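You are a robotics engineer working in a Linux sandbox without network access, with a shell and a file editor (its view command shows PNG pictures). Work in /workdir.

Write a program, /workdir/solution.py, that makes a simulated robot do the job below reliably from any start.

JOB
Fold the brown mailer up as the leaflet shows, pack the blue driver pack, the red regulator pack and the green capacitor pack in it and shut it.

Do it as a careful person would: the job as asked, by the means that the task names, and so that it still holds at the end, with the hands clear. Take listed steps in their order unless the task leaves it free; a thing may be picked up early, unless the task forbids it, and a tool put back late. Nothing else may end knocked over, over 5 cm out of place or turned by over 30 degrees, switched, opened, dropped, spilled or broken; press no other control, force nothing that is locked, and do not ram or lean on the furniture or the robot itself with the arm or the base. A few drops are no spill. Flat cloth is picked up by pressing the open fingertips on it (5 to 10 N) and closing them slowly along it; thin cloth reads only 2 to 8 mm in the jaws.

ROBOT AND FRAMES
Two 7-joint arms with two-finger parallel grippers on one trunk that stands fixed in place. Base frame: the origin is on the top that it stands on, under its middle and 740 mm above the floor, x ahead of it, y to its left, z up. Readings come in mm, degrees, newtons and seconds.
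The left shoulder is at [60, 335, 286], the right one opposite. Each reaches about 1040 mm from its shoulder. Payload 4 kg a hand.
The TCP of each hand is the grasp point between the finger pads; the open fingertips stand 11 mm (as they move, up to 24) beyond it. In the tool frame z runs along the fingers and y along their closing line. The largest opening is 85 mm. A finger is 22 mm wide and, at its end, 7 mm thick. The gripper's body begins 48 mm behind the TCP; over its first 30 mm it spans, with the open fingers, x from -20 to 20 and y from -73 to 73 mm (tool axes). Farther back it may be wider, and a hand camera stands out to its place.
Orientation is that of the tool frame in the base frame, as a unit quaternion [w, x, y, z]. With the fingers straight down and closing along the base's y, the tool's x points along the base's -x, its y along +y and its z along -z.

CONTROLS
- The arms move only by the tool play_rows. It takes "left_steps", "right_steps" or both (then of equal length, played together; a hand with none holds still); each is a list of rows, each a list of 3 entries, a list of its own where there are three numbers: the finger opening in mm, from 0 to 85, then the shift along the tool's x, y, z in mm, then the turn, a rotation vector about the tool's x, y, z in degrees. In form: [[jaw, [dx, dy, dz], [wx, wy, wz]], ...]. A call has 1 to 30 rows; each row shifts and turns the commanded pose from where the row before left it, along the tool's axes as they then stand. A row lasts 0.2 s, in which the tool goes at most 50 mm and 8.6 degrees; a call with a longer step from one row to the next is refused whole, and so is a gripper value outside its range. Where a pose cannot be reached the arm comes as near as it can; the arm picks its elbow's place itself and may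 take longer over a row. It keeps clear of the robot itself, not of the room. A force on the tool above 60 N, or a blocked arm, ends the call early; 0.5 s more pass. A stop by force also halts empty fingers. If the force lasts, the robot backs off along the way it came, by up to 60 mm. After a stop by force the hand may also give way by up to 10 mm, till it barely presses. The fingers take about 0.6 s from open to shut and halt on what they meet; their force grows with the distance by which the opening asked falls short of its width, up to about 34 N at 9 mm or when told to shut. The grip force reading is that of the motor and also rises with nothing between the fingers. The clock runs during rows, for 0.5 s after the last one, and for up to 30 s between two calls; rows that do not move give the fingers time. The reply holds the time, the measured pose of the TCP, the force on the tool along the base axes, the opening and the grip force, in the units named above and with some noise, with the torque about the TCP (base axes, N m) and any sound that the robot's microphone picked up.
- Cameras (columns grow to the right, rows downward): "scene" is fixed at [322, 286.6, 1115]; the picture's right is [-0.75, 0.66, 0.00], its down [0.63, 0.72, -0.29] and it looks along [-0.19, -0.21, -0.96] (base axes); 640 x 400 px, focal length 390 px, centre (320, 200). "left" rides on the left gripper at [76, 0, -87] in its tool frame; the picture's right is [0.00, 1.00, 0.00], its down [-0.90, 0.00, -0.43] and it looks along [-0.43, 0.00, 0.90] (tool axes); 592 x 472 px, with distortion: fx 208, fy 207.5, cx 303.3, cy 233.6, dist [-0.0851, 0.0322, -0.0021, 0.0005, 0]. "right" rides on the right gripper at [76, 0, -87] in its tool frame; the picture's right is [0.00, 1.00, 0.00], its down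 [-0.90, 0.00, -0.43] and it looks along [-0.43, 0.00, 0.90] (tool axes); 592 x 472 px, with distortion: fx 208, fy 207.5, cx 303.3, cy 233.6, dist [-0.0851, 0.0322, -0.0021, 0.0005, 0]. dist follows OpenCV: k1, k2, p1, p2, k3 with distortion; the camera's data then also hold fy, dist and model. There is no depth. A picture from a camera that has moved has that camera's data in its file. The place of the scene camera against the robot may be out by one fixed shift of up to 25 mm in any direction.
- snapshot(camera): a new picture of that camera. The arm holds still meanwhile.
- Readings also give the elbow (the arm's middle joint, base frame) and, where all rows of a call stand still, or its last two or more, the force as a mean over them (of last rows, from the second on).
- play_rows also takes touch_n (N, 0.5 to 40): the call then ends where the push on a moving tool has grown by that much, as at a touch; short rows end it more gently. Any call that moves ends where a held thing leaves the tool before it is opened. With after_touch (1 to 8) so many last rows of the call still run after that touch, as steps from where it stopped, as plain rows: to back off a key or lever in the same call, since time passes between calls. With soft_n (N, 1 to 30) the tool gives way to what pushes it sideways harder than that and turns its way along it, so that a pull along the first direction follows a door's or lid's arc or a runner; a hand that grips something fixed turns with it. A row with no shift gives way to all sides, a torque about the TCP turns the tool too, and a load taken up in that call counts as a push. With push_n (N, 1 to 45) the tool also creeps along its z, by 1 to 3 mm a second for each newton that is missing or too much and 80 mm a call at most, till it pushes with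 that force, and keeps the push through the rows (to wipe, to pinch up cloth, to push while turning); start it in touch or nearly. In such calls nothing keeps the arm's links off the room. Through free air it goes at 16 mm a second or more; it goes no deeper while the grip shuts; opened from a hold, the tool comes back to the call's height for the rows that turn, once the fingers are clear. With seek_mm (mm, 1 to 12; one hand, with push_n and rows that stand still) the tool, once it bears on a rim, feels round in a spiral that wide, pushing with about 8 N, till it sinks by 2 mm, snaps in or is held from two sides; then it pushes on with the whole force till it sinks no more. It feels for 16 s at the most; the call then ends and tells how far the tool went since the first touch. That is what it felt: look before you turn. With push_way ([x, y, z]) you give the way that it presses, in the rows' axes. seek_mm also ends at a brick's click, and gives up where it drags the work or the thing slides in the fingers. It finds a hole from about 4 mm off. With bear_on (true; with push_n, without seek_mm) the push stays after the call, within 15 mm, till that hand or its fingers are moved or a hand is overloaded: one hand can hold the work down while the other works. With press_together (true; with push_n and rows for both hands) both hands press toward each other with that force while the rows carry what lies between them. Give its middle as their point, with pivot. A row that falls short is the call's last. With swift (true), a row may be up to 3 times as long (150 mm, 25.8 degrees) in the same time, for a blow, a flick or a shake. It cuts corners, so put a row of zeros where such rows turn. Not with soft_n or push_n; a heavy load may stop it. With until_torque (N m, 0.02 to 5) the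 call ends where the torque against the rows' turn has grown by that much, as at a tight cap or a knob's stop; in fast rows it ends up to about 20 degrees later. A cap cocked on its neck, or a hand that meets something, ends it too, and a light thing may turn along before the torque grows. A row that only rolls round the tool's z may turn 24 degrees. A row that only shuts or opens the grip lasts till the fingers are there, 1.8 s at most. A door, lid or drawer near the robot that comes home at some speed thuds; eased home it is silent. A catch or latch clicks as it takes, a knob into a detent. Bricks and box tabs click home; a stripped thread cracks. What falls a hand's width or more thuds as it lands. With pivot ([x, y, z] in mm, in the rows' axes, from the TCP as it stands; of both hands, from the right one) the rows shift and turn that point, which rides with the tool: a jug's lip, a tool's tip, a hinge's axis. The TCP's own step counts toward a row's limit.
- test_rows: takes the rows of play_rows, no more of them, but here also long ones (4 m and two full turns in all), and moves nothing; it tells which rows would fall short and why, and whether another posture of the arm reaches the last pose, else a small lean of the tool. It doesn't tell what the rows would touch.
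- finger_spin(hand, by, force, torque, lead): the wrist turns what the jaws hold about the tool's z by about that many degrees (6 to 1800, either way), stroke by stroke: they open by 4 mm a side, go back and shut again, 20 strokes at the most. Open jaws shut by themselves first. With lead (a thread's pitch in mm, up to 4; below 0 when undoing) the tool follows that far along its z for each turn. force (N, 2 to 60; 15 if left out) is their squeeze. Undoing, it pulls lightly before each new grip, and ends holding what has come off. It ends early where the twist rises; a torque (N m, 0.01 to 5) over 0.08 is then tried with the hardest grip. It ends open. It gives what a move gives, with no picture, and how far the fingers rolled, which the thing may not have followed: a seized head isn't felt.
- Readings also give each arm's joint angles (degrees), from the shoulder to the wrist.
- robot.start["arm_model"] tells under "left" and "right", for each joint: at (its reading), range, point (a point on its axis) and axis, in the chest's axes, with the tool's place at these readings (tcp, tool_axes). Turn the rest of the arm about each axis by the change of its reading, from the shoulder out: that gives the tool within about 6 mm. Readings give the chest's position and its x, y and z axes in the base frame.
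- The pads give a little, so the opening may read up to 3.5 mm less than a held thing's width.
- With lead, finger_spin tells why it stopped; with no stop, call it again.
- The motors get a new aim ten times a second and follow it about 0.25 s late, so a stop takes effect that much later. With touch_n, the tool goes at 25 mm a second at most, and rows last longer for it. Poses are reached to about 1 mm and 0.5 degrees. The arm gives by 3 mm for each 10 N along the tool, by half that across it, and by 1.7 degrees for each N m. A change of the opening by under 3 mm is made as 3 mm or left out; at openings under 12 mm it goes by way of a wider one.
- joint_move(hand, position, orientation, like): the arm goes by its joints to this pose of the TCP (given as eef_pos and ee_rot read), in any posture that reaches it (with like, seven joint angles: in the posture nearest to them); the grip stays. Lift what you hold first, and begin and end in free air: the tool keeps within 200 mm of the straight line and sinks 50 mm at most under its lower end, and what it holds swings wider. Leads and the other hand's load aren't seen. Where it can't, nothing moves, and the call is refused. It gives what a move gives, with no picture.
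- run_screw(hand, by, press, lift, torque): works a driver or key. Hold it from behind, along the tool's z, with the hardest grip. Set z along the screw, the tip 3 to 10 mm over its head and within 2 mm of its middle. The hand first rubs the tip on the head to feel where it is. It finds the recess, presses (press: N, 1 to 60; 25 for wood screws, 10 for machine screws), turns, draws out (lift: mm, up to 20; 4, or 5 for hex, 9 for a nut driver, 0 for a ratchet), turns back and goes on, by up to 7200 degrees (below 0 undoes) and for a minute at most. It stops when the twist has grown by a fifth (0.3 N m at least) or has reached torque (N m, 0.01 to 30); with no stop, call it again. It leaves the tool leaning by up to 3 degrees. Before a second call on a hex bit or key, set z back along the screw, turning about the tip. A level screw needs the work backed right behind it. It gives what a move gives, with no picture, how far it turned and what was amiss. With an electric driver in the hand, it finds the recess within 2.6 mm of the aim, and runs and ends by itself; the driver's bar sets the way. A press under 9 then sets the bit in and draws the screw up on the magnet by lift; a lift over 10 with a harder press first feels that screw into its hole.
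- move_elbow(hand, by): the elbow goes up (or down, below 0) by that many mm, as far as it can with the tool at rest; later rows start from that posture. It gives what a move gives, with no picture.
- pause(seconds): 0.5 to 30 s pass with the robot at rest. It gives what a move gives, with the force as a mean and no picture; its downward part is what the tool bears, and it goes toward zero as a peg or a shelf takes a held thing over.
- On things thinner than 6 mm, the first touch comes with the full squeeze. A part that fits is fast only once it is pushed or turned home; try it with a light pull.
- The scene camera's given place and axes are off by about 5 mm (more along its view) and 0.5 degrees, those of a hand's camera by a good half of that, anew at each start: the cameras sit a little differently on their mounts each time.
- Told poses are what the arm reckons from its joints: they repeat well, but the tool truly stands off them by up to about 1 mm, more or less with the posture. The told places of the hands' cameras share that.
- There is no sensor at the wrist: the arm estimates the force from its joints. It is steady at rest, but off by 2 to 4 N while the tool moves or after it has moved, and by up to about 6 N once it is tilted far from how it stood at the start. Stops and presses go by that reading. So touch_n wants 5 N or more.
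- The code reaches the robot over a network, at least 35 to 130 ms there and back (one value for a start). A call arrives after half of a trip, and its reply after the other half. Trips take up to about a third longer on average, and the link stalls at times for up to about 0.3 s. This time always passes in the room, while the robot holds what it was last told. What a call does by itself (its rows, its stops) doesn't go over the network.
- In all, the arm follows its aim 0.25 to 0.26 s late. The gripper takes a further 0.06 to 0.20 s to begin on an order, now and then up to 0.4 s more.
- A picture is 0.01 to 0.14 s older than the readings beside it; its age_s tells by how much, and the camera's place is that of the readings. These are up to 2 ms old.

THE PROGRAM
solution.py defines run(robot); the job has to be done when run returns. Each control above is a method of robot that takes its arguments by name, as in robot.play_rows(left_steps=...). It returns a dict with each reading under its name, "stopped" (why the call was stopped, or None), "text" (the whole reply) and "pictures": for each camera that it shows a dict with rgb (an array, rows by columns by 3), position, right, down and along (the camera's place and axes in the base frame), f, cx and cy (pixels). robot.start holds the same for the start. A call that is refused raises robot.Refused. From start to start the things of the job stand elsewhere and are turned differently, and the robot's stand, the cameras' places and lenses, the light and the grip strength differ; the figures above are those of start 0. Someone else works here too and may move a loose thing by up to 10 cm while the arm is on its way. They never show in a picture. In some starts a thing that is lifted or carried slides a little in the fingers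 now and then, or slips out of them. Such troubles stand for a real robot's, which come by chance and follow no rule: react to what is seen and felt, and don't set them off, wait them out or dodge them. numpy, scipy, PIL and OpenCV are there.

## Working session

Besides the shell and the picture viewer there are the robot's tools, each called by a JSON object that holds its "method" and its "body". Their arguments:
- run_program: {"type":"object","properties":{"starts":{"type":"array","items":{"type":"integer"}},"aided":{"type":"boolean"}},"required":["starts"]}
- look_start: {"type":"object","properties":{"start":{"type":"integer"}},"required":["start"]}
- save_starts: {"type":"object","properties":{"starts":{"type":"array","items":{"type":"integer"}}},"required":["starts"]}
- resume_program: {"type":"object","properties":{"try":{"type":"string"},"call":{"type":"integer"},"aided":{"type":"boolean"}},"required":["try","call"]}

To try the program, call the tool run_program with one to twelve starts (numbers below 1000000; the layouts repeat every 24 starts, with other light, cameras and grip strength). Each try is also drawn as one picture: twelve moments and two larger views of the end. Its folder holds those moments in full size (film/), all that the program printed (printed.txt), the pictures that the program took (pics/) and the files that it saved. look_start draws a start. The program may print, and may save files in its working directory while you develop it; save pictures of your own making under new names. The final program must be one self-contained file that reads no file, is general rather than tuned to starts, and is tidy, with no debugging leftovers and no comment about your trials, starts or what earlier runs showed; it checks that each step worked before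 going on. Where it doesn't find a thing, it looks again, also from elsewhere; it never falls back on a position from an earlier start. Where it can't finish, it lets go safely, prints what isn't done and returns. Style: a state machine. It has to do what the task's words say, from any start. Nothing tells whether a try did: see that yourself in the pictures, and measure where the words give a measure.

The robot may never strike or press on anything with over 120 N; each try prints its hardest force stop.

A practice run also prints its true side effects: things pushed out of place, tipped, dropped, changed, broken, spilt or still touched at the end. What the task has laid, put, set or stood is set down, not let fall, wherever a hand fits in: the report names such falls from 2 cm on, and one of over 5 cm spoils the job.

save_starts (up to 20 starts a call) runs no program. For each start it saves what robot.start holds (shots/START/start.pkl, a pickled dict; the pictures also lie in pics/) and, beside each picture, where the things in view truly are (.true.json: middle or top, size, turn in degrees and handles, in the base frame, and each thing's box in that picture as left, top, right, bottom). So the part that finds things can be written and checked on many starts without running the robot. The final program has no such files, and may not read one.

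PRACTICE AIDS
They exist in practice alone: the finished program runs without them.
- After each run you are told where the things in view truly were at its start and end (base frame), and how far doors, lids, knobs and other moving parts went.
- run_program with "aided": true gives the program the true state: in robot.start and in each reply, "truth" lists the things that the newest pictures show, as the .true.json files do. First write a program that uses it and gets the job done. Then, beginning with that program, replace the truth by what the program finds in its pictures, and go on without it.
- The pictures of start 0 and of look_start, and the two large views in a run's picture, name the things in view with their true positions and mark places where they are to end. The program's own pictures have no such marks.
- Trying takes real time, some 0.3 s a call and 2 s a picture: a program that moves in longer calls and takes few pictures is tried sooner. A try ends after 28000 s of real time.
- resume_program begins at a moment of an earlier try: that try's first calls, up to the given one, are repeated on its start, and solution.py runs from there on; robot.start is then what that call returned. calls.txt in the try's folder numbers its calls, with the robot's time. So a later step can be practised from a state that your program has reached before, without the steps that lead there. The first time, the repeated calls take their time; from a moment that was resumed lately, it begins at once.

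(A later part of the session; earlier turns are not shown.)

```bash
cd /workdir/dev && cat g_plan.py
```

```text
# ---------------------------------------------------------------- choosing where and how to do a step

REGRIP_COST, PACK_COST = 300.0, 600.0
LEAST_SLACK, EASY_SLACK = 6.0, 18.0
SITE_STEP, SITE_TURN = 20.0, 7.5
UPPER_BALLS = 11


class Room:
    """What is known of the table: where it bears, what stands on it, and how far ahead the hands may go."""

    CELL, CORNER, SHAPE = 5.0, vec(-300, -1100), (220, 440)
    CLUTTER_HEIGHT = 300.0

    def __init__(self, top, clutter, far):
        self.support = self.CELL * (ndimage.distance_transform_edt(top) - ndimage.distance_transform_edt(~top))
        self.clear = self.CELL * ndimage.distance_transform_edt(~clutter)
        self.far = far

    @classmethod
    def cells(cls):
        return cls.CORNER + cls.CELL * np.stack(np.indices(cls.SHAPE), -1)

    def read(self, field, points):
        index = np.clip(np.rint((points[..., :2] - self.CORNER) / self.CELL).astype(int), 0, np.array(self.SHAPE) - 1)
        return field[index[..., 0], index[..., 1]]

    def clutter_gap(self, points, radii=0.0):
        aside = np.maximum(self.read(self.clear, points), points[..., 2] - self.CLUTTER_HEIGHT)
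        return np.minimum(aside, self.far - points[..., 0]) - radii


def post_gap(points, radii=0.0, bases=HANDS):
    """Distance to the robot's mast and to the bases of its arms."""
    x, y, z = np.moveaxis(points, -1, 0)
    apart = np.hypot(x, y) - np.where(z - radii < 120, 50, 25)
    for hand in bases:
        apart = np.minimum(apart, np.maximum(np.hypot(x - 60, y - 330 * SIDE[hand]) - 52, z - 345))
    return apart - radii


def pack_gap(name, place, points, radii=0.0):
    outside = np.abs(place.from_base(points) - PACKS[name][2] / 2 * EZ) - PACKS[name] / 2
    return np.linalg.norm(np.maximum(outside, 0), axis=-1) - radii


class Sites:
    """Many places of the mailer at once, as rows of x, y and turn."""

    def __init__(self, rows):
        self.rows = np.atleast_2d(np.asarray(rows, float))
        self.origins = np.column_stack([self.rows[:, :2], np.zeros(len(self.rows))])
        self.axes = Rotation.from_rotvec(np.radians(self.rows[:, 2:]) * EZ).as_matrix()

    def points(self, points):
        return np.einsum("mij,nj->mni", self.axes, points) + self.origins[:, None]


class Reach:
    """One hand's path at each of some sites: its slack, the joint angles, and the room that the arm takes."""

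    def __init__(self, arm, room, path, sites):
        at, axes = sampled(path)
        at, axes = sites.points(at), np.einsum("mij,njk->mnik", sites.axes, axes)
        slack, self.joints, elbow, wrist = arm.follow(at, axes)
        self.balls = arm.balls(at, axes, elbow, wrist)
        free = np.minimum(room.clutter_gap(self.balls, ARM_BALLS), post_gap(self.balls, ARM_BALLS, [OTHER[arm.hand]]))
        own = post_gap(self.balls[:, :, 8:], ARM_BALLS[8:], [arm.hand])
        self.slack = np.minimum(slack, np.minimum(free.min((1, 2)), own.min((1, 2))) / 2)

    def gap_to(self, other, rows):
        """Between either arm and all of the other, which is at its lowest; the ways themselves keep
        the two grippers apart."""
        lowest = other.balls[0, :, -1, 2].argmin()
        mine, theirs = self.balls[rows][:, :, None], other.balls[rows, lowest][:, None, None]
        upper = slice(UPPER_BALLS)
        return np.minimum(gap(mine[..., upper, :], ARM_BALLS[upper], theirs, ARM_BALLS),
                          gap(mine, ARM_BALLS, theirs[..., upper, :], ARM_BALLS[upper])).min((1, 2))


class Plan:
    """The way, the hand that does the work, the drags (grip, places) before it, and the packs in the way."""

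    def __init__(self, way, worker, drags, blocking):
        self.way, self.worker, self.drags, self.blocking = way, worker, drags, blocking


class Planner:
    def __init__(self, arms, room, place, angles, packs):
        self.arms, self.room, self.place, self.angles, self.packs = arms, room, place, angles, packs
        self.here = Sites([place.x, place.y, place.yaw])

    def standing(self, sites, shapes):
        """Where the mailer, in all these shapes, lies on the table and is clear of what stands there."""
        points = np.unique(np.round(np.vstack([mailer_points(shape) for shape in shapes])), axis=0)
        corners = np.array([(x, y, 0) for x in (-HALF_LENGTH, HALF_LENGTH) for y in (-HALF_WIDTH, HALF_WIDTH)])

        def margins(where):
            placed = where.points(points)
            return np.column_stack([self.room.read(self.room.support, where.points(corners)).min(1) + 20,
                                    self.room.clutter_gap(placed).min(1) - 15,
                                    post_gap(placed[:, points[:, 2] > 6]).min(1, initial=99) - 10])

        allowed = np.minimum(margins(self.here) - 1, 0) if shapes == [self.angles] else 0
        touched = {name: pack_gap(name, place, sites.points(points)).min(1)
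                   < min(18, pack_gap(name, place, self.here.points(points)).min() - 1 if shapes == [self.angles] else 18)
                   for name, place in self.packs.items()}
        return (margins(sites) >= allowed).all(1), touched

    def choices(self, sites, ways, shapes):
        """For each way and working hand: the cost of doing it at each site, and the packs that it would touch."""
        stands, touched = self.standing(sites, shapes)
        reaches = {}

        def reach(hand, path):
            key = (hand, id(path[0]), len(path))
            if key not in reaches:
                reaches[key] = Reach(self.arms[hand], self.room, from_above(path), sites)
            return reaches[key]

        for way in ways:
            feet = sites.points(np.array([(x, y, 0) for x, y in [(0, 0), *way.feet]]))
            borne = stands & (self.room.read(self.room.support, feet).min(1) > 20)
            for worker in way.hands:
                work = reach(worker, way.work)
                slack = np.where(borne, work.slack, -1)
                for hold in way.holds:
                    if (slack >= LEAST_SLACK).any():
                        held = reach(OTHER[worker], hold)
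                        slack = np.minimum(slack, held.slack)
                        rows = np.flatnonzero(slack >= LEAST_SLACK)
                        slack[rows] = np.minimum(slack[rows], work.gap_to(held, rows) / 2)
                if (slack >= LEAST_SLACK).any():
                    hits = {name: touched[name] | (pack_gap(name, place, work.balls[:, :, 8:], ARM_BALLS[8:]).min((1, 2)) < 8)
                            for name, place in self.packs.items()}
                    cost = way.cost + 25 * np.maximum(EASY_SLACK - slack, 0) + PACK_COST * sum(hits.values())
                    yield way, worker, np.where(slack >= LEAST_SLACK, cost, np.inf), hits

    def grid(self):
        """The sites that the mailer could be slid to, with their numbers on a lattice through its place."""
        x, y = (start + SITE_STEP * np.arange(np.floor((min(low, start) - start) / SITE_STEP),
                                              np.ceil((max(high, start) - start) / SITE_STEP) + 1)
                for start, low, high in ((self.place.x, 130, 450), (self.place.y, -300, 300)))
        rows = np.stack(np.meshgrid(x, y, self.place.yaw + np.arange(0, 360, SITE_TURN), indexing="ij"), -1)
        near = self.room.read(self.room.support, rows) > min(40, self.room.read(self.room.support, self.place.origin) - 1)
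        stands, touched = self.standing(Sites(rows[near]), [self.angles])
        near[near] = stands
        numbers = np.full(near.shape, -1)
        numbers[near] = np.arange(near.sum())
        return Sites(rows[near]), numbers, {name: hit[stands] for name, hit in touched.items()}

    def routes(self, sites, numbers, touched, grips, holding):
        """Least cost of getting to each site with each grip (the last layer: with none), and the way back."""
        count, start = len(sites.rows), int(np.abs(sites.rows - self.here.rows).sum(1).argmin())
        pairs = np.vstack([np.column_stack([a.ravel(), b.ravel()]) for a, b in
                           ((numbers[:-1], numbers[1:]), (numbers[:, :-1], numbers[:, 1:]), (numbers, np.roll(numbers, 1, 2)))])
        pairs = pairs[(pairs >= 0).all(1)]
        pairs = np.vstack([pairs, pairs[:, ::-1]])
        hits = sum(touched.values()) + np.zeros(count)
        weights = SITE_STEP + PACK_COST * np.maximum(hits[pairs[:, 1]] - hits[pairs[:, 0]], 0)
        free, edges, usable = len(grips) * count, [], []
        for layer, grip in enumerate(grips):
            reaches = [Reach(self.arms[hand], self.room, [way_up(path[0])[-1], path[-1]], sites)
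                       for hand, path in grip.items()]
            slack = np.min([reach.slack for reach in reaches], 0)
            joints = np.hstack([reach.joints[:, -1] for reach in reaches])
            able = slack >= LEAST_SLACK
            kept = able[pairs].all(1) & (np.abs(joints[pairs[:, 0]] - joints[pairs[:, 1]]).max(1) < 40)
            strain = np.maximum(EASY_SLACK - slack[pairs[kept, 1]], 0)
            nodes = np.flatnonzero(able)
            edges += [np.column_stack([pairs[kept] + layer * count, weights[kept] + strain]),
                      np.column_stack([nodes + free, nodes + layer * count, np.full(len(nodes), REGRIP_COST)]),
                      np.column_stack([nodes + layer * count, nodes + free, np.ones(len(nodes))])]
            usable.append(able)
        source = start + (grips.index(holding) * count if holding in grips else free)
        edges = np.vstack(edges + [[(source, start + free, 0.5)]])
        graph = sparse.csr_matrix((edges[:, 2], edges[:, :2].T.astype(int)), shape=(free + count,) * 2)
        cost, before = dijkstra(graph, indices=source, return_predecessors=True)
        return cost.reshape(-1, count), before, usable

    def plan(self, ways, shapes, grips, holding):
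        """The cheapest way to do a step, here or wherever the mailer can be slid to."""
        shapes = [{**self.angles, **shape} for shape in shapes]

        def layer_of(way, worker):
            grip = {OTHER[worker]: way.holds[0]} if way.holds else None
            return next((i for i, g in enumerate(grips) if same_grip(g, grip)), len(grips))

        def regrip(way, worker):
            return REGRIP_COST * bool(way.holds and not same_grip(holding, {OTHER[worker]: way.holds[0]}))

        best = (np.inf,)
        for way, worker, cost, hits in self.choices(self.here, ways, shapes):
            if cost[0] + regrip(way, worker) < best[0]:
                best = (cost[0] + regrip(way, worker), cost[0], Plan(way, worker, [], [n for n in hits if hits[n][0]]))
        if best[0] < np.inf and (best[1] < 200 or not grips):
            return best[2]
        if not grips:
            return None
        sites, numbers, touched = self.grid()
        reached, before, usable = self.routes(sites, numbers, touched, grips, holding)
        order = np.argsort(reached[-1])
        order = order[np.isfinite(reached[-1][order])]
        best = (np.inf,)
        for batch in np.array_split(order, len(order) // 300 + 1):
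            if len(batch) == 0 or reached[-1][batch[0]] > best[0]:
                break
            for way, worker, cost, hits in self.choices(Sites(sites.rows[batch]), ways, shapes):
                layer = layer_of(way, worker)
                total = cost + reached[layer][batch] + REGRIP_COST * bool(way.holds and layer == len(grips))
                i = int(total.argmin())
                if total[i] < best[0]:
                    best = (total[i], way, worker, layer * len(sites.rows) + batch[i], [n for n in hits if hits[n][i]])
        if best[0] == np.inf:
            return None
        _, way, worker, node, blocking = best
        trail = []
        while node >= 0:
            trail.insert(0, divmod(node, len(sites.rows)))
            node = before[node]
        blocking = [name for name, hit in touched.items() if any(hit[site] for _, site in trail)] + blocking
        clear = ~np.any([np.zeros(len(sites.rows), bool), *touched.values()], 0)
        drags = []
        for layer, run in groupby(trail, key=lambda step: step[0]):
            rows = sites.rows[[site for _, site in run]]
            if len(rows) > 1:
                drags.append((grips[layer], straightened(rows, sites.rows[usable[layer] & clear])))
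        return Plan(way, worker, drags, blocking)


def same_grip(a, b):
    return bool(a and b) and a.keys() == b.keys() and all(a[hand] is b[hand] for hand in a)


def lattice(rows, start):
    steps = np.rint((rows - start) / vec(SITE_STEP, SITE_STEP, SITE_TURN)).astype(int)
    return {(i, j, k % round(360 / SITE_TURN)) for i, j, k in steps}


def straightened(rows, allowed):
    """A lattice route cut short wherever a straight slide stays on allowed sites, as closely spaced places."""
    rows = np.column_stack([rows[:, :2], np.unwrap(rows[:, 2], period=360)])
    allowed, places, i = lattice(allowed, rows[0]), [], 0
    while i < len(rows) - 1:
        j = next(j for j in range(len(rows) - 1, i, -1)
                 if j == i + 1 or lattice(np.linspace(rows[i], rows[j], 3 * (j - i)), rows[0]) <= allowed)
        length = np.linalg.norm(rows[j, :2] - rows[i, :2]) / 16 + abs(rows[j, 2] - rows[i, 2]) / 6
        places += [Place(*row) for row in np.linspace(rows[i], rows[j], int(length) + 2)[1:]]
        i = j
    return places
```

```bash
cd /workdir/dev && cat h_job.py run.py go.sh lg.sh steps.sh build.py
```

```text
# ---------------------------------------------------------------- the robot at the table

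class Bench:
    """What the robot believes about the things on the table, and the moves that all steps share."""

    def __init__(self, robot):
        self.hands = Hands(robot)
        self.arms = {hand: Arm(hand, robot.start) for hand in HANDS}
        self.room = self.place = self.holding = None
        self.angles = {name: 0.0 for name in PANELS}
        self.loose, self.packed = {}, {}

    def balls(self, hand, path):
        at, axes = sampled(path)
        slack, joints, elbow, wrist = self.arms[hand].follow(at[None], axes[None])
        return slack[0], joints[0], self.arms[hand].balls(at, axes, elbow[0], wrist[0])

    def present_balls(self, hand):
        pose, arm = self.hands.pose(hand), self.arms[hand]
        return arm.balls(pose.at, pose.axes, np.array(self.hands.reading[hand + "_elbow"]),
                         pose.at - arm.tool * pose.axes[:, 2])

    def rise(self, hand):
        if self.hands.aim[hand].at[2] < CLEAR_HEIGHT - 10:
            self.hands.go(hand, way_up(self.hands.aim[hand]))

    def nearest(self, hand, poses):
        """Of these poses, the one within easy reach that the joints get to soonest."""
        at, axes = np.array([[p.at] for p in poses]), np.array([[p.axes] for p in poses])
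        slack, joints, _, _ = self.arms[hand].follow(at, axes)
        best = np.argmin(np.abs(joints[:, 0] - self.hands.joints(hand)).max(1) + 20 * np.maximum(EASY_SLACK - slack, 0))
        return poses[best], joints[best, 0]

    def stand_aside(self, hand):
        spot = vec(400, 430 * SIDE[hand], CLEAR_HEIGHT + 40)
        self.rise(hand)
        if np.linalg.norm(self.hands.pose(hand).at - spot) > 20:
            poses = [Pose(spot, upright((cos(a), sin(a))), 0) for a in range(0, 360, 30)]
            self.hands.joint_move(hand, *self.nearest(hand, poses))

    def make_way(self, hand, path):
        """Sends the other hand aside if it is idle and near this hand's way."""
        other = OTHER[hand]
        if other not in (self.holding or {}):
            _, _, balls = self.balls(hand, [self.hands.aim[hand].raised(CLEAR_HEIGHT), *path])
            if (gap(balls, ARM_BALLS, self.present_balls(other), ARM_BALLS).min() < 50
                    or SIDE[other] * (self.hands.pose(other).at[1] - path[0].at[1]) < 100):
                self.stand_aside(other)

    def hover(self, hand, path):
        """Takes the hand over the beginning of a path, in the posture that suits all of it."""
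        path = from_above(path)
        self.rise(hand)
        self.make_way(hand, path)
        joints = self.balls(hand, path)[1][0]
        try:
            self.hands.joint_move(hand, path[0], joints)
        except Trouble:
            self.stand_aside(hand)
            self.hands.joint_move(hand, path[0], joints)

    def follow(self, hand, path, step=15.0, swing=8.0):
        """Plays a path that is given in the mailer's frame; the way to its beginning is through free air."""
        path = self.place.poses(path)
        self.approach(hand, path[0])
        self.hands.go(hand, path, step, swing)

    def approach(self, hand, pose):
        aim = self.hands.aim[hand]
        if np.linalg.norm(pose.at - aim.at) > 60:
            self.hands.go(hand, [pose.raised(min(200, aim.at[2])), pose])

    def let_go(self):
        for hand, path in (self.holding or {}).items():
            aim = self.hands.aim[hand]
            opened = aim.moved(jaw=path[0].jaw, rows=4 if path[0].jaw else 1)
            self.hands.go(hand, [opened, opened.back(75), *way_up(opened.back(75))])
        self.holding = None

    def take_hold(self, grip):
        """Holds the mailer as `grip` says (a path for each hand in it), unless that is so already."""
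        if same_grip(grip, self.holding):
            return
        self.let_go()
        for hand, path in grip.items():
            self.hover(hand, self.place.poses(path))
            self.confirm(hand)
            self.holding = {**(self.holding or {}), hand: path}
            self.follow(hand, path, 25)
            if path[0].jaw and not 1.0 < self.hands.width(hand) < 9.0:
                raise Trouble("the fingers did not get the card")
        self.holding = grip

    def confirm(self, hand):
        """Looks whether the mailer still lies where the step was planned for."""
        planned = self.place
        self.see_mailer(hand)
        if np.linalg.norm(self.place.origin - planned.origin) > 15 or abs(wrap(self.place.yaw - planned.yaw)) > 6:
            raise Trouble("the mailer is not where it was")

    def drag(self, grip, places):
        self.take_hold(grip)
        stopped = self.hands.play({hand: [place.poses([path[-1].moved()])[0] for place in places]
                                   for hand, path in grip.items()})
        hand, path = next(iter(grip.items()))
        pose = self.hands.pose(hand)
        spin = pose.axes @ path[-1].axes.T
        yaw = np.degrees(np.arctan2(spin[1, 0], spin[0, 0]))
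        self.place = Place(*(pose.at - turn(EZ, yaw) @ path[-1].at)[:2], yaw) if stopped else places[-1]
        if stopped:
            raise Trouble(stopped)

    def grips(self):
        if self.angles["front"] < 60:
            return []
        pinches = SHALLOW_PINCHES if self.packed else DEEP_PINCHES
        return [{hand: path} for path in pinches.values() for hand in HANDS]

    def plan(self, ways, shapes=({},)):
        planner = Planner(self.arms, self.room, self.place, self.angles, self.loose)
        return planner.plan(ways, shapes, self.grips(), self.holding)

    def prepare(self, ways, shapes=({},)):
        """Clears the way, slides the mailer to where the step can be done, takes hold of it, and brings
        the working hand over it. Returns the way chosen and that hand."""
        for _ in range(5):
            plan = self.plan(ways, shapes)
            if plan is None:
                raise Trouble("no place was found where the arms can do this")
            if not plan.blocking:
                break
            self.set_aside(plan.blocking[0], [place.origin for _, places in plan.drags for place in places])
        else:
            raise Trouble("packs keep lying in the way")
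        for grip, places in plan.drags:
            self.drag(grip, places)
        if plan.way.holds:
            self.take_hold({OTHER[plan.worker]: plan.way.holds[0]})
            self.hover(plan.worker, self.place.poses(plan.way.work))
            self.confirm(plan.worker)
        else:
            self.let_go()
        return plan.way, plan.worker

    # -- packs

    def able(self, hand, path, sites):
        return Reach(self.arms[hand], self.room, from_above(path), sites).slack

    def takes(self, name, tilts):
        """The grasps that reach a loose pack without touching the mailer, each with the hands that can."""
        place, card = self.loose[name], self.place.to_base(mailer_points(self.angles))
        card, found = card[card[:, 2] > 8], []
        for grasp in grasps(name, tilts):
            hands = []
            for hand in HANDS:
                reach = Reach(self.arms[hand], self.room, from_above(grasp.take), Sites([place.x, place.y, place.yaw]))
                if reach.slack[0] >= LEAST_SLACK and (len(card) == 0 or gap(reach.balls, ARM_BALLS, card, 0).min() > 8):
                    hands.append(hand)
            if hands:
                found.append((grasp, hands))
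        return found

    def pick(self, hand, grasp):
        name = grasp.name
        planned = self.loose[name]
        self.hover(hand, planned.poses(grasp.take))
        self.approach(hand, planned.poses([grasp.take[0].moved((0, 0, 40))])[0])
        self.see_pack(hand, name)
        place = self.loose[name]
        if np.linalg.norm(place.origin - planned.origin) > 25 or abs(wrap(place.yaw - planned.yaw)) > 20:
            raise Trouble(f"the {name} pack is not where it was")
        self.hands.go(hand, place.poses(grasp.take), 25)
        if abs(self.hands.width(hand) + 1.5 - grasp.width) > 5:
            raise Trouble(f"the fingers did not get the {name} pack")
        self.hands.laden = True

    def carry_path(self, hand, start, goal):
        """A low way over the table that keeps the hand and its load off the mailer and the robot."""
        card = self.place.to_base(mailer_points(self.angles))
        spin = Rotation.from_matrix(goal.axes @ start.axes.T).as_rotvec(degrees=True)[2]
        middle = (start.at + goal.at) / 2
        vias = [middle, *self.place.to_base([(-150, -60, 0), (150, -60, 0)]), *[middle + shift * EX for shift in (80, 160)]]
        best = (np.inf, None)
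        for rise, via, swing in product((0, 190), vias, (spin, spin - 360 * np.sign(spin))):
            corners = np.array([start.at, vec(*via[:2], middle[2]), goal.at]) + rise * EZ
            lengths = np.cumsum([0, *np.linalg.norm(np.diff(corners, axis=0), axis=1)]) + np.arange(3)
            path = [Pose([np.interp(share * lengths[-1], lengths, c) for c in corners.T], turn(EZ, share * swing) @ start.axes, 0)
                    for share in np.linspace(0, 1, int(lengths[-1] / 40 + abs(swing) / 20) + 2)]
            slack, joints, balls = self.balls(hand, [start, *path, goal])
            load = np.array([p.at + 20 * p.axes[:, 2] for p in path])
            free = min(gap(balls, ARM_BALLS, card, 0).min(), post_gap(balls[:, 8:], ARM_BALLS[8:]).min(), post_gap(load, 55).min(),
                       self.room.clutter_gap(balls, ARM_BALLS).min(), self.room.clutter_gap(load, 55).min())
            low = load[np.abs(self.place.from_base(load)[:, :2]).max(1) > 40]
            free = min(free, gap(low, vec(52), card[card[:, 2] > 80], 0) if len(low) and (card[:, 2] > 80).any() else 99)
            overhang = np.maximum(30 - self.room.read(self.room.support, load), 0).max()
            cost = lengths[-1] + abs(swing) + 3 * rise + 10 * overhang
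            if slack >= LEAST_SLACK / 2 and free > 3 and np.abs(joints[0] - self.hands.joints(hand)).max() < 100 and cost < best[0]:
                best = (cost, [*path, goal])
        return best[1]

    def carry(self, hand, grasp, path):
        """Lifts the pack in the hand and takes it over the beginning of `path`."""
        start = self.hands.aim[hand].moved((0, 0, 100))
        self.hands.go(hand, [start], 30)
        route = self.carry_path(hand, start, path[0])
        if route is None:
            self.hover(hand, path)
            self.approach(hand, path[0])
        else:
            self.make_way(hand, route)
            self.hands.go(hand, route, 30)
        if abs(self.hands.width(hand) + 1.5 - grasp.width) > 5:
            raise Trouble(f"the {grasp.name} pack slipped")

    def set_down(self, hand, path):
        _, down, opened, away = path
        self.hands.go(hand, [down.moved((0, 0, 25))], 25)
        stopped = self.hands.play({hand: [down.moved((0, 0, -2))]}, 5, touch_n=8)
        early = self.hands.pose(hand).at[2] - down.at[2]
        if stopped and early > 14:
            raise Trouble("the pack met something on its way down")
        self.hands.laden = False
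        self.hands.go(hand, [self.hands.aim[hand].moved(jaw=opened.jaw, rows=5), away], 25)
        self.rise(hand)

    def set_aside(self, name, busy=()):
        """Moves a loose pack to a spot away from the work, from which a hand can take it nearly upright."""
        self.let_go()
        place = self.loose[name]
        rows = np.array(list(product(range(0, 500, 30), range(-600, 601, 30), range(0, 360, 30))), float)
        spots = np.column_stack([rows[:, :2], np.full(len(rows), 11)])
        card = self.place.to_base(mailer_points(self.angles))
        free = np.min([self.room.read(self.room.support, spots) + 10, self.room.clutter_gap(spots) - 20, post_gap(spots) - 10,
                       np.linalg.norm(spots[:, None, :2] - card[:, :2], axis=2).min(1) - 20,
                       *[pack_gap(other, at, spots) - 40 for other, at in self.loose.items() if other != name]], 0)
        busy = np.array([vec(250, 0, 0), self.place.origin, *busy])
        away = np.minimum(np.linalg.norm(spots[:, None] - busy, axis=2).min(1), 470)
        cost = 0.15 * np.linalg.norm(spots - place.origin, axis=1) + 0.1 * np.abs(wrap(rows[:, 2] - place.yaw)) - away
        keep = np.flatnonzero(free > 60)
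        keep = keep[np.argsort(cost[keep])[:1500]]
        sites, best = Sites(rows[keep]), (np.inf,)
        again = np.max([self.able(hand, g.take[1:2], sites) for g in grasps(name, (0, 20, -20)) for hand in HANDS], 0)
        for grasp, hands in self.takes(name, ALL_TILTS):
            for hand in hands:
                slack = np.minimum(self.able(hand, grasp.take[1:2], sites), again)
                total = np.where(slack >= LEAST_SLACK + 2, cost[keep] + abs(grasp.tilt), np.inf)
                if total.min() < best[0]:
                    best = (total.min(), hand, grasp, Place(*sites.rows[total.argmin()]))
        if best[0] == np.inf:
            raise Trouble(f"the {name} pack cannot be moved")
        _, hand, grasp, spot = best
        path = grasp.put(spot, 0)
        self.pick(hand, grasp)
        self.carry(hand, grasp, path)
        self.set_down(hand, path)
        self.loose[name] = spot
# dev wrapper: logging, truth eyes, pickled states (dev only)
import sys,os,glob,pickle,time,re,traceback,types; sys.path.insert(0,'/workdir/dev')
import numpy as np, build, rooms
S=build.load(); sys.modules['S']=S
np.set_printoptions(precision=0,suppress=True,linewidth=200)
LOG=None
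def log(*a):
    global LOG
    if LOG is None: LOG=open('log.txt','w')
    print(*a,file=LOG); LOG.flush()
TN={'front wall':'front','back wall':'back','lid':'lid','tuck flap':'flap'}
for w,s in(('left',-1),('right',1)):
    for a,b in(('front ear','front ear'),('back ear','back ear'),('outer wall','outer'),('wall top','top'),('inner wall','inner'),('lid wing','wing')): TN[w+' '+a]=(b,s)
def short(k): return {'front':'F','back':'B','lid':'L','flap':'T'}[k] if isinstance(k,str) else ''.join(w[0] for w in k[0].split())+'+-'[k[1]<0]
PN={'red':'red regulator pack','green':'green capacitor pack','blue':'blue driver pack'}
class Spy:
    def __init__(s,robot):
        s.r=robot; s.start=robot.start; s.Refused=robot.Refused; s.truth={}; s.fresh=set(); s.t=robot.start['t']; s.job=None; s.last={}; s.verbose=0; s.n=0; s.rep=robot.start; s.note(robot.start)
    def note(s,rep):
        s.fresh=set(); s.t=rep.get('t',s.t); s.rep={**s.rep,**rep}
        for t in rep.get('truth',[]) or []:
            if isinstance(t,dict): s.truth[t['name']]=t; s.fresh.add(t['name'])
        for l in rep.get('text','').split('\n'):
            if any(w in l for w in('sound','heard','short','click')): log('   >>%.0f'%s.t,l[:160])
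        if rep.get('stopped'): log('   stopped %.0f:'%s.t,rep['stopped'][:150])
    def box(s): t=s.truth['brown mailer']; return S.Place(t['centre'][0],t['centre'][1],t['yaw'])
    def pack(s,n): t=s.truth[PN[n]]; return S.Place(t['centre'][0],t['centre'][1],t['yaw'])
    def angles(s,fresh=False): return {v:s.truth['brown mailer '+k]['now'] for k,v in TN.items() if 'brown mailer '+k in (s.fresh if fresh else s.truth)}
    def st(s,tag,hands=True):
        if 'brown mailer' not in s.truth: log('%5.1f %s'%(s.t,tag)); return
        m=s.truth['brown mailer']; f=s.job.place if s.job and s.job.place else s.box(); R=s.rep
        hs=' '.join('%s%s F%s g%.0f'%(h[0].upper(),f.from_base(R[h+'_eef_pos']),np.array(R[h+'_wrist_force'])@f.axes,R[h+'_grip_width']) for h in S.HANDS if R[h+'_eef_pos'][2]<300) if hands else ''
        hs=re.sub(r'\s+',' ',hs.replace('.','')).replace('[ ','[')
        A=s.angles(); ch={k:v for k,v in A.items() if abs(v-getattr(s,'last',{}).get(k,0))>0.6 or not hands and abs(v)>0.6}; s.last={**getattr(s,'last',{}),**ch}
        log('%5.1f %s'%(s.t,tag),hs,'|%s%d,%d,%d y%d t%d|'%('' if 'brown mailer' in s.fresh else '?',*m['centre'],m['yaw'],m['tilt']),' '.join('%s=%.0f'%(short(k),v) for k,v in ch.items()),*['tab%s'%np.array2string(S.on_panel(A,('inner',d),d*240,30)[::2],precision=1) for d in(1,-1) if A.get(('inner',d),0)>70 and any(k[1]==d and k[0] in('outer','top','inner') for k in ch)])
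    def __getattr__(s,name):
        fn=getattr(s.__dict__['r'],name)
        def call(**k):
            try: rep=fn(**k)
            except s.Refused as e: log('   refused',name,str(e)[:200]); raise
            s.note(rep)
            if name=='snapshot':
                s.n+=1; pic=rep['pictures'][k['camera']]; j=s.job
                pickle.dump(dict(pic=pic,camera=k['camera'],truth=dict(s.truth),fresh=set(s.fresh),t=s.t,reading={a:b for a,b in s.rep.items() if a.startswith(('left','right'))}),open('pic_%06.1f_%s.pkl'%(s.t,k['camera']),'wb'))
            elif s.verbose and name!='joint_move': s.st(name[:4])
            return rep
        return call
class TruthJob(S.Job):
    def survey(s):
        spy=s.hands.robot; s.room=rooms.room(S,s.layout)
        for h in S.HANDS: s.rise(h)
        for h in S.HANDS:
            if any(n not in spy.truth for n in PN.values()): s.stand_aside(h); s.hands.look(h)
        s.place=spy.box(); s.loose={n:spy.pack(n) for n in PN}
        return 'front_wall'
    def see_mailer(s,hand,free=()):
        spy=s.hands.robot; s.hands.look(hand)
        if 'brown mailer' not in spy.fresh: s.hands.look('scene')
        if 'brown mailer' in spy.fresh: s.place=spy.box()
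    def inspect(s,free):
        spy=s.hands.robot
        for c in ('left','right','scene'):
            s.hands.look(c)
            if 'brown mailer' in spy.fresh and all(k in spy.angles(True) for k in free) and c!='left': break
        s.place=spy.box(); s.angles.update(spy.angles())
    fine=lambda s,path:0
    def follow(s,hand,path,*a):
        n=s.fine(path)
        if not n: return super().follow(hand,path,*a)
        if len(path)>n: super().follow(hand,path[:-n],*a)
        for p in path[-n:]: s.hands.go(hand,s.place.poses([p]),*(a or (15,)))
    def see_pack(s,hand,name):
        spy=s.hands.robot; s.hands.look(hand); p=spy.pack(name); old=s.loose[name]
        s.loose[name]=S.Place(p.x,p.y,old.yaw+S.wrap(2*(p.yaw-old.yaw))/2)
def _plan(s,ways,shapes=({},)):
    t=time.process_time(); p=_plan0(s,ways,shapes)
    log('   plan %.0fs:'%(time.process_time()-t),p and ('way %d by %s'%(ways.index(p.way),p.worker),[(list(g),str(pl[-1])) for g,pl in p.drags],p.blocking)); return p
_plan0=S.Bench.plan; S.Bench.plan=_plan
def save(job,state):
    d={k:v for k,v in job.__dict__.items() if k not in('hands','holding')}
    key=None
    if job.holding:
        (h,path),=job.holding.items()
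        key=next(((h,n,k) for n in('DEEP_PINCHES','SHALLOW_PINCHES') for k,v in getattr(S,n).items() if v is path),(h,None,path))
    spy=job.hands.robot
    pickle.dump((d,key,job.hands.aim,state,spy.truth,{k:v for k,v in spy.rep.items() if k not in('pictures','arm_model')}),open('state_%06.1f.pkl'%spy.t,'wb'))
def begin(robot,cls=TruthJob,resume=None):
    spy=Spy(robot); state='survey'
    if resume:
        fs=glob.glob('/workdir/runs/%s/state_*.pkl'%resume); f=min(fs,key=lambda f:abs(float(f.split('_')[-1][:-4])-spy.t)); log('resume',f,spy.t)
        d,key,aim,state,truth,rep=pickle.load(open(f,'rb'))
        job=cls.__new__(cls); job.__dict__.update(d); spy.start={**rep,**robot.start}; spy.rep=spy.start; spy.truth={**truth,**spy.truth}
        job.hands=S.Hands(spy); job.hands.aim=aim
        job.holding=key and {key[0]:getattr(S,key[1])[key[2]] if key[1] else key[2]}
    else:
        job=cls(spy)
        e=np.array(robot.start['left_eef_pos'])
        job.layout=min(range(24),key=lambda i:np.linalg.norm(np.array(START[i])-[*e,*robot.start['right_eef_pos']]))
    spy.job=job
    return job,state,spy
def drive(job,state,until='done',verbose=(),limit=4):
    spy=job.hands.robot; n=0; last=None
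    while state!=until and state!='done':
        n=n+1 if state==last else 0; last=state; job.tries=n
        if n>limit: log('too often'); break
        save(job,state); spy.st('== '+state,False); spy.verbose=state in verbose or verbose=='all'
        try: state=getattr(job,state)()
        except S.Trouble as e: log('TROUBLE',e); spy.st('at'); break
    save(job,state); spy.st('== end '+state,False); return state
START=pickle.load(open('/workdir/dev/starts.pkl','rb'))
#!/bin/bash
# usage: go.sh 'begin args' 'drive args' [extra code]
cat > /workdir/solution.py <<F
import sys; sys.path.insert(0,'/workdir/dev')
from run import *
def run(robot):
    job,state,spy=begin(robot,$1)
    $3
    drive(job,state,$2)
F
cd /workdir && python3 -c "import solution"
#!/bin/bash
d=$(ls -d /workdir/runs/$1*|tail -1); cut -c1-${2:-170} $d/log.txt | awk '!/play/ || /=/'
#!/bin/bash
# call numbers of the saved states of a run
d=$(ls -d /workdir/runs/$1*|tail -1); for f in $d/state_*.pkl; do t=${f##*_}; t=${t%.pkl}; awk -v t=$t '$2+0<=t+0.051{n=$1} END{printf "t=%s:call %s  ",t,n}' $d/calls.txt; done; echo
import glob,sys,types
def source(): return ''.join(open(f).read() for f in sorted(glob.glob('/workdir/dev/[a-z]_*.py')))
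def load():
    m=types.ModuleType('S'); open('/tmp/S_built.py','w').write(source()); exec(compile(source(),'/tmp/S_built.py','exec'),m.__dict__); return m
if __name__=='__main__': open('/workdir/solution.py','w').write(source())
```

```bash
cd /workdir/dev && cat mock.py rooms.py clear.py offclear.py vis0.py
```

```text
# kinematic stand-in for the robot: tests planning and code paths offline (dev only)
import sys,os,json,glob,pickle,time; sys.path.insert(0,'/workdir/dev')
os.environ['OMP_NUM_THREADS']=os.environ['OPENBLAS_NUM_THREADS']='1'
import numpy as np, build, rooms
from scipy.spatial.transform import Rotation as Ro
S=build.load()
EXTRA={3:{'red':(230,180,20)},16:{'red':(250,330,40)},22:{'green':(150,-470,30)}}
class Mock:
    class Refused(Exception): pass
    def __init__(s,i):
        s.start=pickle.load(open(f'/workdir/shots/{i}/start.pkl','rb')); s.r=dict(s.start); s.arms={h:S.Arm(h,s.start) for h in S.HANDS}; s.job=None; s.calls=0; s.notes=[]
    def set(s,h,at,R,jaw,q=None):
        x,y,z,w=Ro.from_matrix(R).as_quat(); s.r[h+'_eef_pos']=at; s.r[h+'_ee_rot']=[w,x,y,z]
        sl,j,e,_=s.arms[h].follow(at[None,None],R[None,None]); s.r[h+'_joint angles']=j[0,0]; s.r[h+'_elbow']=e[0,0]
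        if jaw is not None:
            w=max(jaw,3)
            if s.job.grasp and jaw==0: w=s.job.grasp.width-1
            s.r[h+'_grip_width']=w
        return sl[0]
    def get(s,h):
        w,x,y,z=s.r[h+'_ee_rot']; return np.array(s.r[h+'_eef_pos'],float),Ro.from_quat([x,y,z,w]).as_matrix()
    def rep(s,dt): s.r['t']+=dt; s.calls+=1; return {**s.r,'stopped':None}
    def play_rows(s,left_steps=None,right_steps=None,**k):
        for h,rows in(('left',left_steps),('right',right_steps)):
            if rows:
                at,R=s.get(h); n=len(rows); assert n<=30
                for jaw,d,w in rows:
                    assert np.linalg.norm(d)<=50 and np.linalg.norm(w)<=8.6 and 0<=jaw<=85,(jaw,d,w)
                    at=at+R@d; R=R@Ro.from_rotvec(w,degrees=True).as_matrix()
                if s.set(h,at,R,jaw)<0: s.notes.append('SLACK')
        return s.rep(0.2*n+0.5)
    def joint_move(s,hand,position,orientation,like):
        w,x,y,z=orientation; dt=np.abs(np.array(like)-s.r[hand+'_joint angles']).max()/20+1
        s.set(hand,np.array(position),Ro.from_quat([x,y,z,w]).as_matrix(),None); s.r[hand+'_joint angles']=np.array(like); return s.rep(dt)
    def pause(s,seconds): return s.rep(seconds)
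AFTER={'front':89,'back':65,'lid':-12,'back ear':88,'front ear':88,'outer':90,'top':90,'inner':90,'wing':91,'flap':62}
class MockJob(S.Job):
    grasp=None
    def see_mailer(s,*a,**k): pass
    def see_pack(s,*a,**k): pass
    def inspect(s,free,*a,**k):
        for n in free: s.angles[n]=AFTER[n if isinstance(n,str) else n[0]]
        if any(n[0]=='outer' for n in free) or s.angles['outer',1]+s.angles['outer',-1]>80: s.angles['back']=89
        if s.state=='lid': s.angles.update(lid=90,flap=90)
    def pick(s,h,g): s.grasp=g; super().pick(h,g)
    def set_down(s,h,p): super().set_down(h,p); s.grasp=None
    def set_aside(s,name,*a):
        super().set_aside(name,*a); p=s.loose[name]; s.out+='[%s>%.0f,%.0f]'%(name[0],p.x,p.y)
    def carry_path(s,*a):
        r=super().carry_path(*a); s.out+='J' if r is None else 'H' if max(p.at[2] for p in r)>200 else ''; return r
    def plan(s,ways,shapes=({},)):
        p=super().plan(ways,shapes)
        if p and not p.blocking:
            q=p.drags[-1][1][-1] if p.drags else s.place
            s.out+=' %s:%s%d'%(s.state[:2],p.worker[0],ways.index(p.way))+('*%d(%.0f,%.0f,%.0f)'%(len(p.drags),q.x,q.y,S.wrap(q.yaw)) if p.drags else '')
        return p
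def sim(i,until='done'):
    T={}
    for f in glob.glob(f'/workdir/shots/{i}/pics/*.true.json'):
        for t in json.load(open(f))['things']: T[t['name']]=t
    P=lambda t:S.Place(*t['centre'][:2],t['yaw'])
    m=Mock(i); j=MockJob(m); m.job=j; j.room=rooms.room(S,i); j.place=P(T['brown mailer']); j.out=''
    j.loose={n.split()[0]:P(t) for n,t in T.items() if n.endswith('pack') and 'goal' not in n}; j.loose.update({k:S.Place(*v) for k,v in EXTRA.get(i,{}).items()})
    j.state='front_wall'; t=time.process_time()
    try:
        for n in range(40):
            if j.state in('done',until): break
            j.state=getattr(j,j.state)()
    except S.Trouble as e: j.out+=' TROUBLE(%s) %s'%(j.state,e)
    print('%2d t=%.0f calls=%d cpu=%.0f'%(i,m.r['t'],m.calls,time.process_time()-t),j.out,*set(m.notes),flush=True)
if __name__=='__main__':
    from multiprocessing import Pool
    L=[int(a) for a in sys.argv[1:]] or range(24)
    Pool(2).map(sim,L,1)
# hand-made table maps per layout (dev only)
import numpy as np
EDGE={0:(315,-410),3:(435,-745),5:(470,-760),6:(410,-625),7:(405,-715),8:(360,-470),9:(410,-615),10:(365,-465),11:(460,-760),12:(410,-555),13:(415,-520),14:(425,-610),15:(455,-670),16:(365,-570),17:(470,-615),18:(460,-505),19:(410,-520),20:(365,-570),21:(515,-700),22:(315,-605),23:(375,-570)}
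WALL={1:(640,565),2:(635,570),4:(650,960)}
def room(S,n):
    n%=24; c=S.Room.cells(); x,y=c[...,0],c[...,1]
    if n in EDGE:
        e,r=EDGE[n]; top=(x<e)&(x>e-710)&(y>r)
        cl=((y>r+1130)&(x<e-100))|((x<min(-10,e-440))&(y<r+470))|(x<e-710)
        return S.Room(top,cl,e+330)
    e,l=WALL[n]; top=(x<e)&(x>e-700)&(y<l)
    cl=((x>e-300)&(y>l-470))|(y<l-1150)&(x>e-620)
    return S.Room(top,cl,e)
# offline clearance checks (dev only)
import numpy as np, cv2
def hand_boxes(jaw, tip_reach):
    r=tip_reach(jaw); j=jaw/2
    B=[('finger',(-11,11),(j,j+7.5),(r-37.5,r)),('finger',(-11,11),(-j-7.5,-j),(r-37.5,r))]
    wide=65+13*jaw/85; hw=65-35*jaw/85
    for h0 in np.arange(37.5-r,92,6):
        w=min(wide,j+14+(wide-j-14)*(h0+3-(37.5-r))/max(8,hw-(37.5-r)))
        x=13.5 if h0<25 else 19.5
        lo=0 if h0>=45 else max(0,j*(1-(h0-(37.5-r))/60))
        B+=[('link',(-x,x),(lo,w),(-h0-6,-h0)),('link',(-x,x),(-w,-lo),(-h0-6,-h0))]
    B+=[('body',(-37,37),(-40,40),(-150,-92)),('wrist',(-44,44),(-44,44),(-340,-150)),('box',(-56,-37),(-21,21),(-125,-80)),
        ('camera',(37,103),(-25,25),(-125,-85)),('module',(37,92),(-45,45),(-192,-125))]
    return B
def sdf(B,P):
    lo=np.array([[b[1][0],b[2][0],b[3][0]] for b in B]); hi=np.array([[b[1][1],b[2][1],b[3][1]] for b in B])
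    q=np.maximum(lo[None]-P[:,None],P[:,None]-hi[None])
    return np.linalg.norm(np.maximum(q,0),axis=2)+np.minimum(q.max(2),0)
_pts={}
def panel_points(S):
    if not _pts:
        for n,(_,_,_,o) in S.PANELS.items():
            o=np.array(o,np.float32); lo,hi=o.min(0),o.max(0)
            g=[(x,y) for x in np.arange(lo[0],hi[0],5) for y in np.arange(lo[1],hi[1],5) if cv2.pointPolygonTest(o,(float(x),float(y)),False)>0]
            for a,b in zip(o,np.roll(o,-1,0)):
                g+=list(np.linspace(a,b,int(np.linalg.norm(a-b)/3)+2))
            _pts[n]=np.c_[np.array(g),np.full(len(g),1.5)]
    return _pts
def corners(B):
    return np.array([(x,y,z) for b in B for x in b[1] for y in b[2] for z in b[3]]),[b[0] for b in B for _ in range(8)]
def check(S,pose,angles,limit=6,skip=('finger',)):
    B=[b for b in hand_boxes(pose.jaw,S.tip_reach)]
    F=S.panel_frames(angles); out=[]
    for n,P in panel_points(S).items():
        Q=(P@F[n][0].T+F[n][1]-pose.at)@pose.axes
        Q=Q[(np.abs(Q[:,1])<110)&(Q[:,2]<50)&(np.abs(Q[:,0])<130)]
        if not len(Q): continue
        d=sdf(B,Q).min(0)-1.5
        best={}
        for b,v in zip(B,d): best[b[0]]=min(best.get(b[0],99),v)
        out+=['%s/%s %.0f'%(k,n if isinstance(n,str) else n[0]+'%+d'%n[1],v) for k,v in best.items() if v<limit]
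    C,names=corners(B); z=(C@pose.axes.T+pose.at)[:,2]
    for k in set(names):
        v=min(zz for zz,nn in zip(z,names) if nn==k)
        if v<limit and k not in skip: out.append('%s/TABLE %.0f'%(k,v))
    return out
def hands_gap(S,a,b):
    A=hand_boxes(a.jaw,S.tip_reach); B=hand_boxes(b.jaw,S.tip_reach)
    P=np.array([(x,y,z) for q in A for x in np.linspace(*q[1],4) for y in np.linspace(*q[2],4) for z in np.linspace(*q[3],int((q[3][1]-q[3][0])/15)+2)])
    return sdf(B,(P@a.axes.T+a.at-b.at)@b.axes).min()
import sys; sys.path.insert(0,'/workdir/dev')
import numpy as np, build, clear
S=build.load()
def dense(path): p=S.from_above(path); return p[:1]+S.spread(p[0],[q.moved() for q in p[1:]],25,10)
def pair(tag,ways):
    for i,w in enumerate(ways):
        W=dense(w.work); print(tag,i,'hands gap',[round(min(clear.hands_gap(S,p,h[-1]) for p in W[::2])) for h in w.holds])
def versus(tag,path,ang,limit=4):
    out={}
    for p in dense(path):
        for c in clear.check(S,p,ang,limit):
            k,v=c.rsplit(' ',1); out[k]=min(out.get(k,99),int(v))
    print(tag,out)
if __name__=='__main__':
    ang={k:0.0 for k in S.PANELS}
    pair('F',S.front_wall_ways(ang,-1)[:2])
    for w in S.front_wall_ways(ang,-1)[:2]:
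        for F in (120,150): versus('Fhold %d'%F,w.holds[0][-1:],{'front':F})
    ang['front']=89
    w=S.back_wall_ways()[0]; versus('Bhold',w.holds[2],ang)
    ang.update(back=65,lid=-12); versus('Bout',w.work[-1:],ang); versus('Bhold out',w.holds[2][:1],ang)
    for st in S.ear_ways(ang,1,['back','front'])[0].stages: versus('ear in',st[:3],{**ang,('front ear',1):-20}); versus('ear out',st[-2:],{**ang,('front ear',1):88,('back ear',1):88})
    pair('E',S.ear_ways(ang,1,['back','front']))
    for k in(1,-1): ang['back ear',k]=ang['front ear',k]=88
    ws=S.side_ways(ang,1); pair('R1',ws)
    for w in ws: versus('ear',w.holds[0][:3],ang); versus('ear up',w.holds[0][-1:],{**ang,'back':90})
    ang.update({(k,-1):90 for k in('outer','top','inner')},back=89); ws=S.side_ways(ang,1); pair('R2',ws)
import numpy as np, cv2
def project(p,P):
    P=np.asarray(P,float); d=P-p['position']
    z=d@p['along']; x=d@p['right']/z; y=d@p['down']/z
    if 'dist' in p:
        k1,k2,p1,p2,k3=p['dist']; r2=x*x+y*y; f=1+k1*r2+k2*r2**2+k3*r2**3
        x,y=x*f+2*p1*x*y+p2*(r2+2*x*x), y*f+p1*(r2+2*y*y)+2*p2*x*y
    u=p['cx']+p['f']*x; v=p['cy']+p.get('fy',p['f'])*y
    bad=z<5
    return np.stack([np.where(bad,-1e3,u),np.where(bad,-1e3,v)],-1)
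def ortho(p,o,M,x0,x1,y0,y1,s=2,z=3):
    xs=np.arange(x0,x1,1/s); ys=np.arange(y1,y0,-1/s)
    X,Y=np.meshgrid(xs,ys); P=o+np.stack([X,Y,0*X+z],-1)@M.T
    uv=project(p,P).astype(np.float32)
    return cv2.remap(p['rgb'],uv[...,0],uv[...,1],cv2.INTER_CUBIC)
```

```bash
cd /workdir && dev/lg.sh 040 200 | tail -50; dev/steps.sh 040; ls runs/040*; cat solution.py; ls runs | tail -8
```

```text
resume /workdir/runs/038_start11/state_0338.6.pkl 338.6
338.6 == sides  |398,-240,2 y-85 t0| F=88 B=58 L=-13 T=1 fe-=88 be-=88 t-=1 i-=1 w-=1 fe+=90 be+=85
   plan 0s: ('way 0 by right', [], [])
366.2 play L[-96 19 53] F[-1 1 -1] g3 |402,-241,2 y-83 t0| B=90
382.6 play L[-102 18 53] F[-0 -0 -1] g3 |402,-240,15 y-82 t7| be-=89 o-=7
388.5 play L[-95 19 52] F[-3 -0 0] g3 R[244 -7 24] F[-0 2 -1] g0 |403,-241,2 y-82 t0| o-=1 o+=9 t+=5 i+=4
394.5 play L[-95 19 52] F[-3 -1 2] g3 R[81 -6 60] F[1 1 2] g50 |401,-241,2 y-83 t0| be-=90 be+=90 o+=90 t+=100 i+=18
395.8 play L[-95 18 53] F[-2 -1 1] g3 R[79 -6 49] F[-0 2 2] g50 |401,-241,2 y-83 t0| i+=32
396.9 play L[-95 18 53] F[-1 -1 1] g3 R[81 -6 40] F[-0 2 1] g42 |401,-241,2 y-83 t0| i+=47
398.6 play L[-94 18 53] F[-2 -1 2] g3 R[86 -6 35] F[1 1 1] g31 |401,-242,2 y-83 t0| o+=90 t+=98 i+=61
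399.8 play L[-94 18 53] F[-1 -0 1] g3 R[90 -6 36] F[-1 0 3] g23 |401,-242,2 y-83 t0| t+=84 i+=82 tab[75.5  3.3]
401.6 play L[-96 19 52] F[-4 0 2] g3 R[94 -6 37] F[-1 1 7] g9 |401,-240,2 y-83 t0| t+=72 i+=108 tab[91.6  2.7]
   >>405 heard: click, click
405.3 play L[-95 18 53] F[-3 -0 1] g3 R[95 -6 33] F[1 -2 14] g9 |401,-241,2 y-83 t0| t+=80 i+=100 tab[91.5  1.7]
406.6 play L[-94 18 53] F[-2 -1 1] g3 R[94 -7 32] F[-0 0 0] g26 |400,-241,2 y-83 t0| i+=99 tab[90.3  1.7]
420.1 play  |401,-241,2 y-83 t0| be-=88
too often
420.1 == end sides  |401,-241,2 y-83 t0| F=88 B=90 L=-13 T=1 fe-=88 be-=88 i-=1 w-=1 fe+=90 be+=90 o+=90 t+=80 i+=99 tab[90.3  1.7]
t=0338.6:call 96  t=0420.1:call 125  
calls.txt
film
film.png
log.txt
pic_0359.1_left.pkl
pic_0380.9_right.pkl
pic_0420.1_left.pkl
pic_0420.1_right.pkl
pic_0420.1_scene.pkl
pics
printed.txt
solution.py
state_0338.6.pkl
state_0420.1.pkl
import sys; sys.path.insert(0,'/workdir/dev')
from run import *
def run(robot):
    job,state,spy=begin(robot,resume='038_start11')
    TruthJob.fine=lambda s,p: {10:10,16:4}.get(len(p),0)
    drive(job,state,verbose='all',limit=0)
034_start8
035_start11
035_start17
036_start11
037_start11
038_start11
039_start11
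040_start11
```

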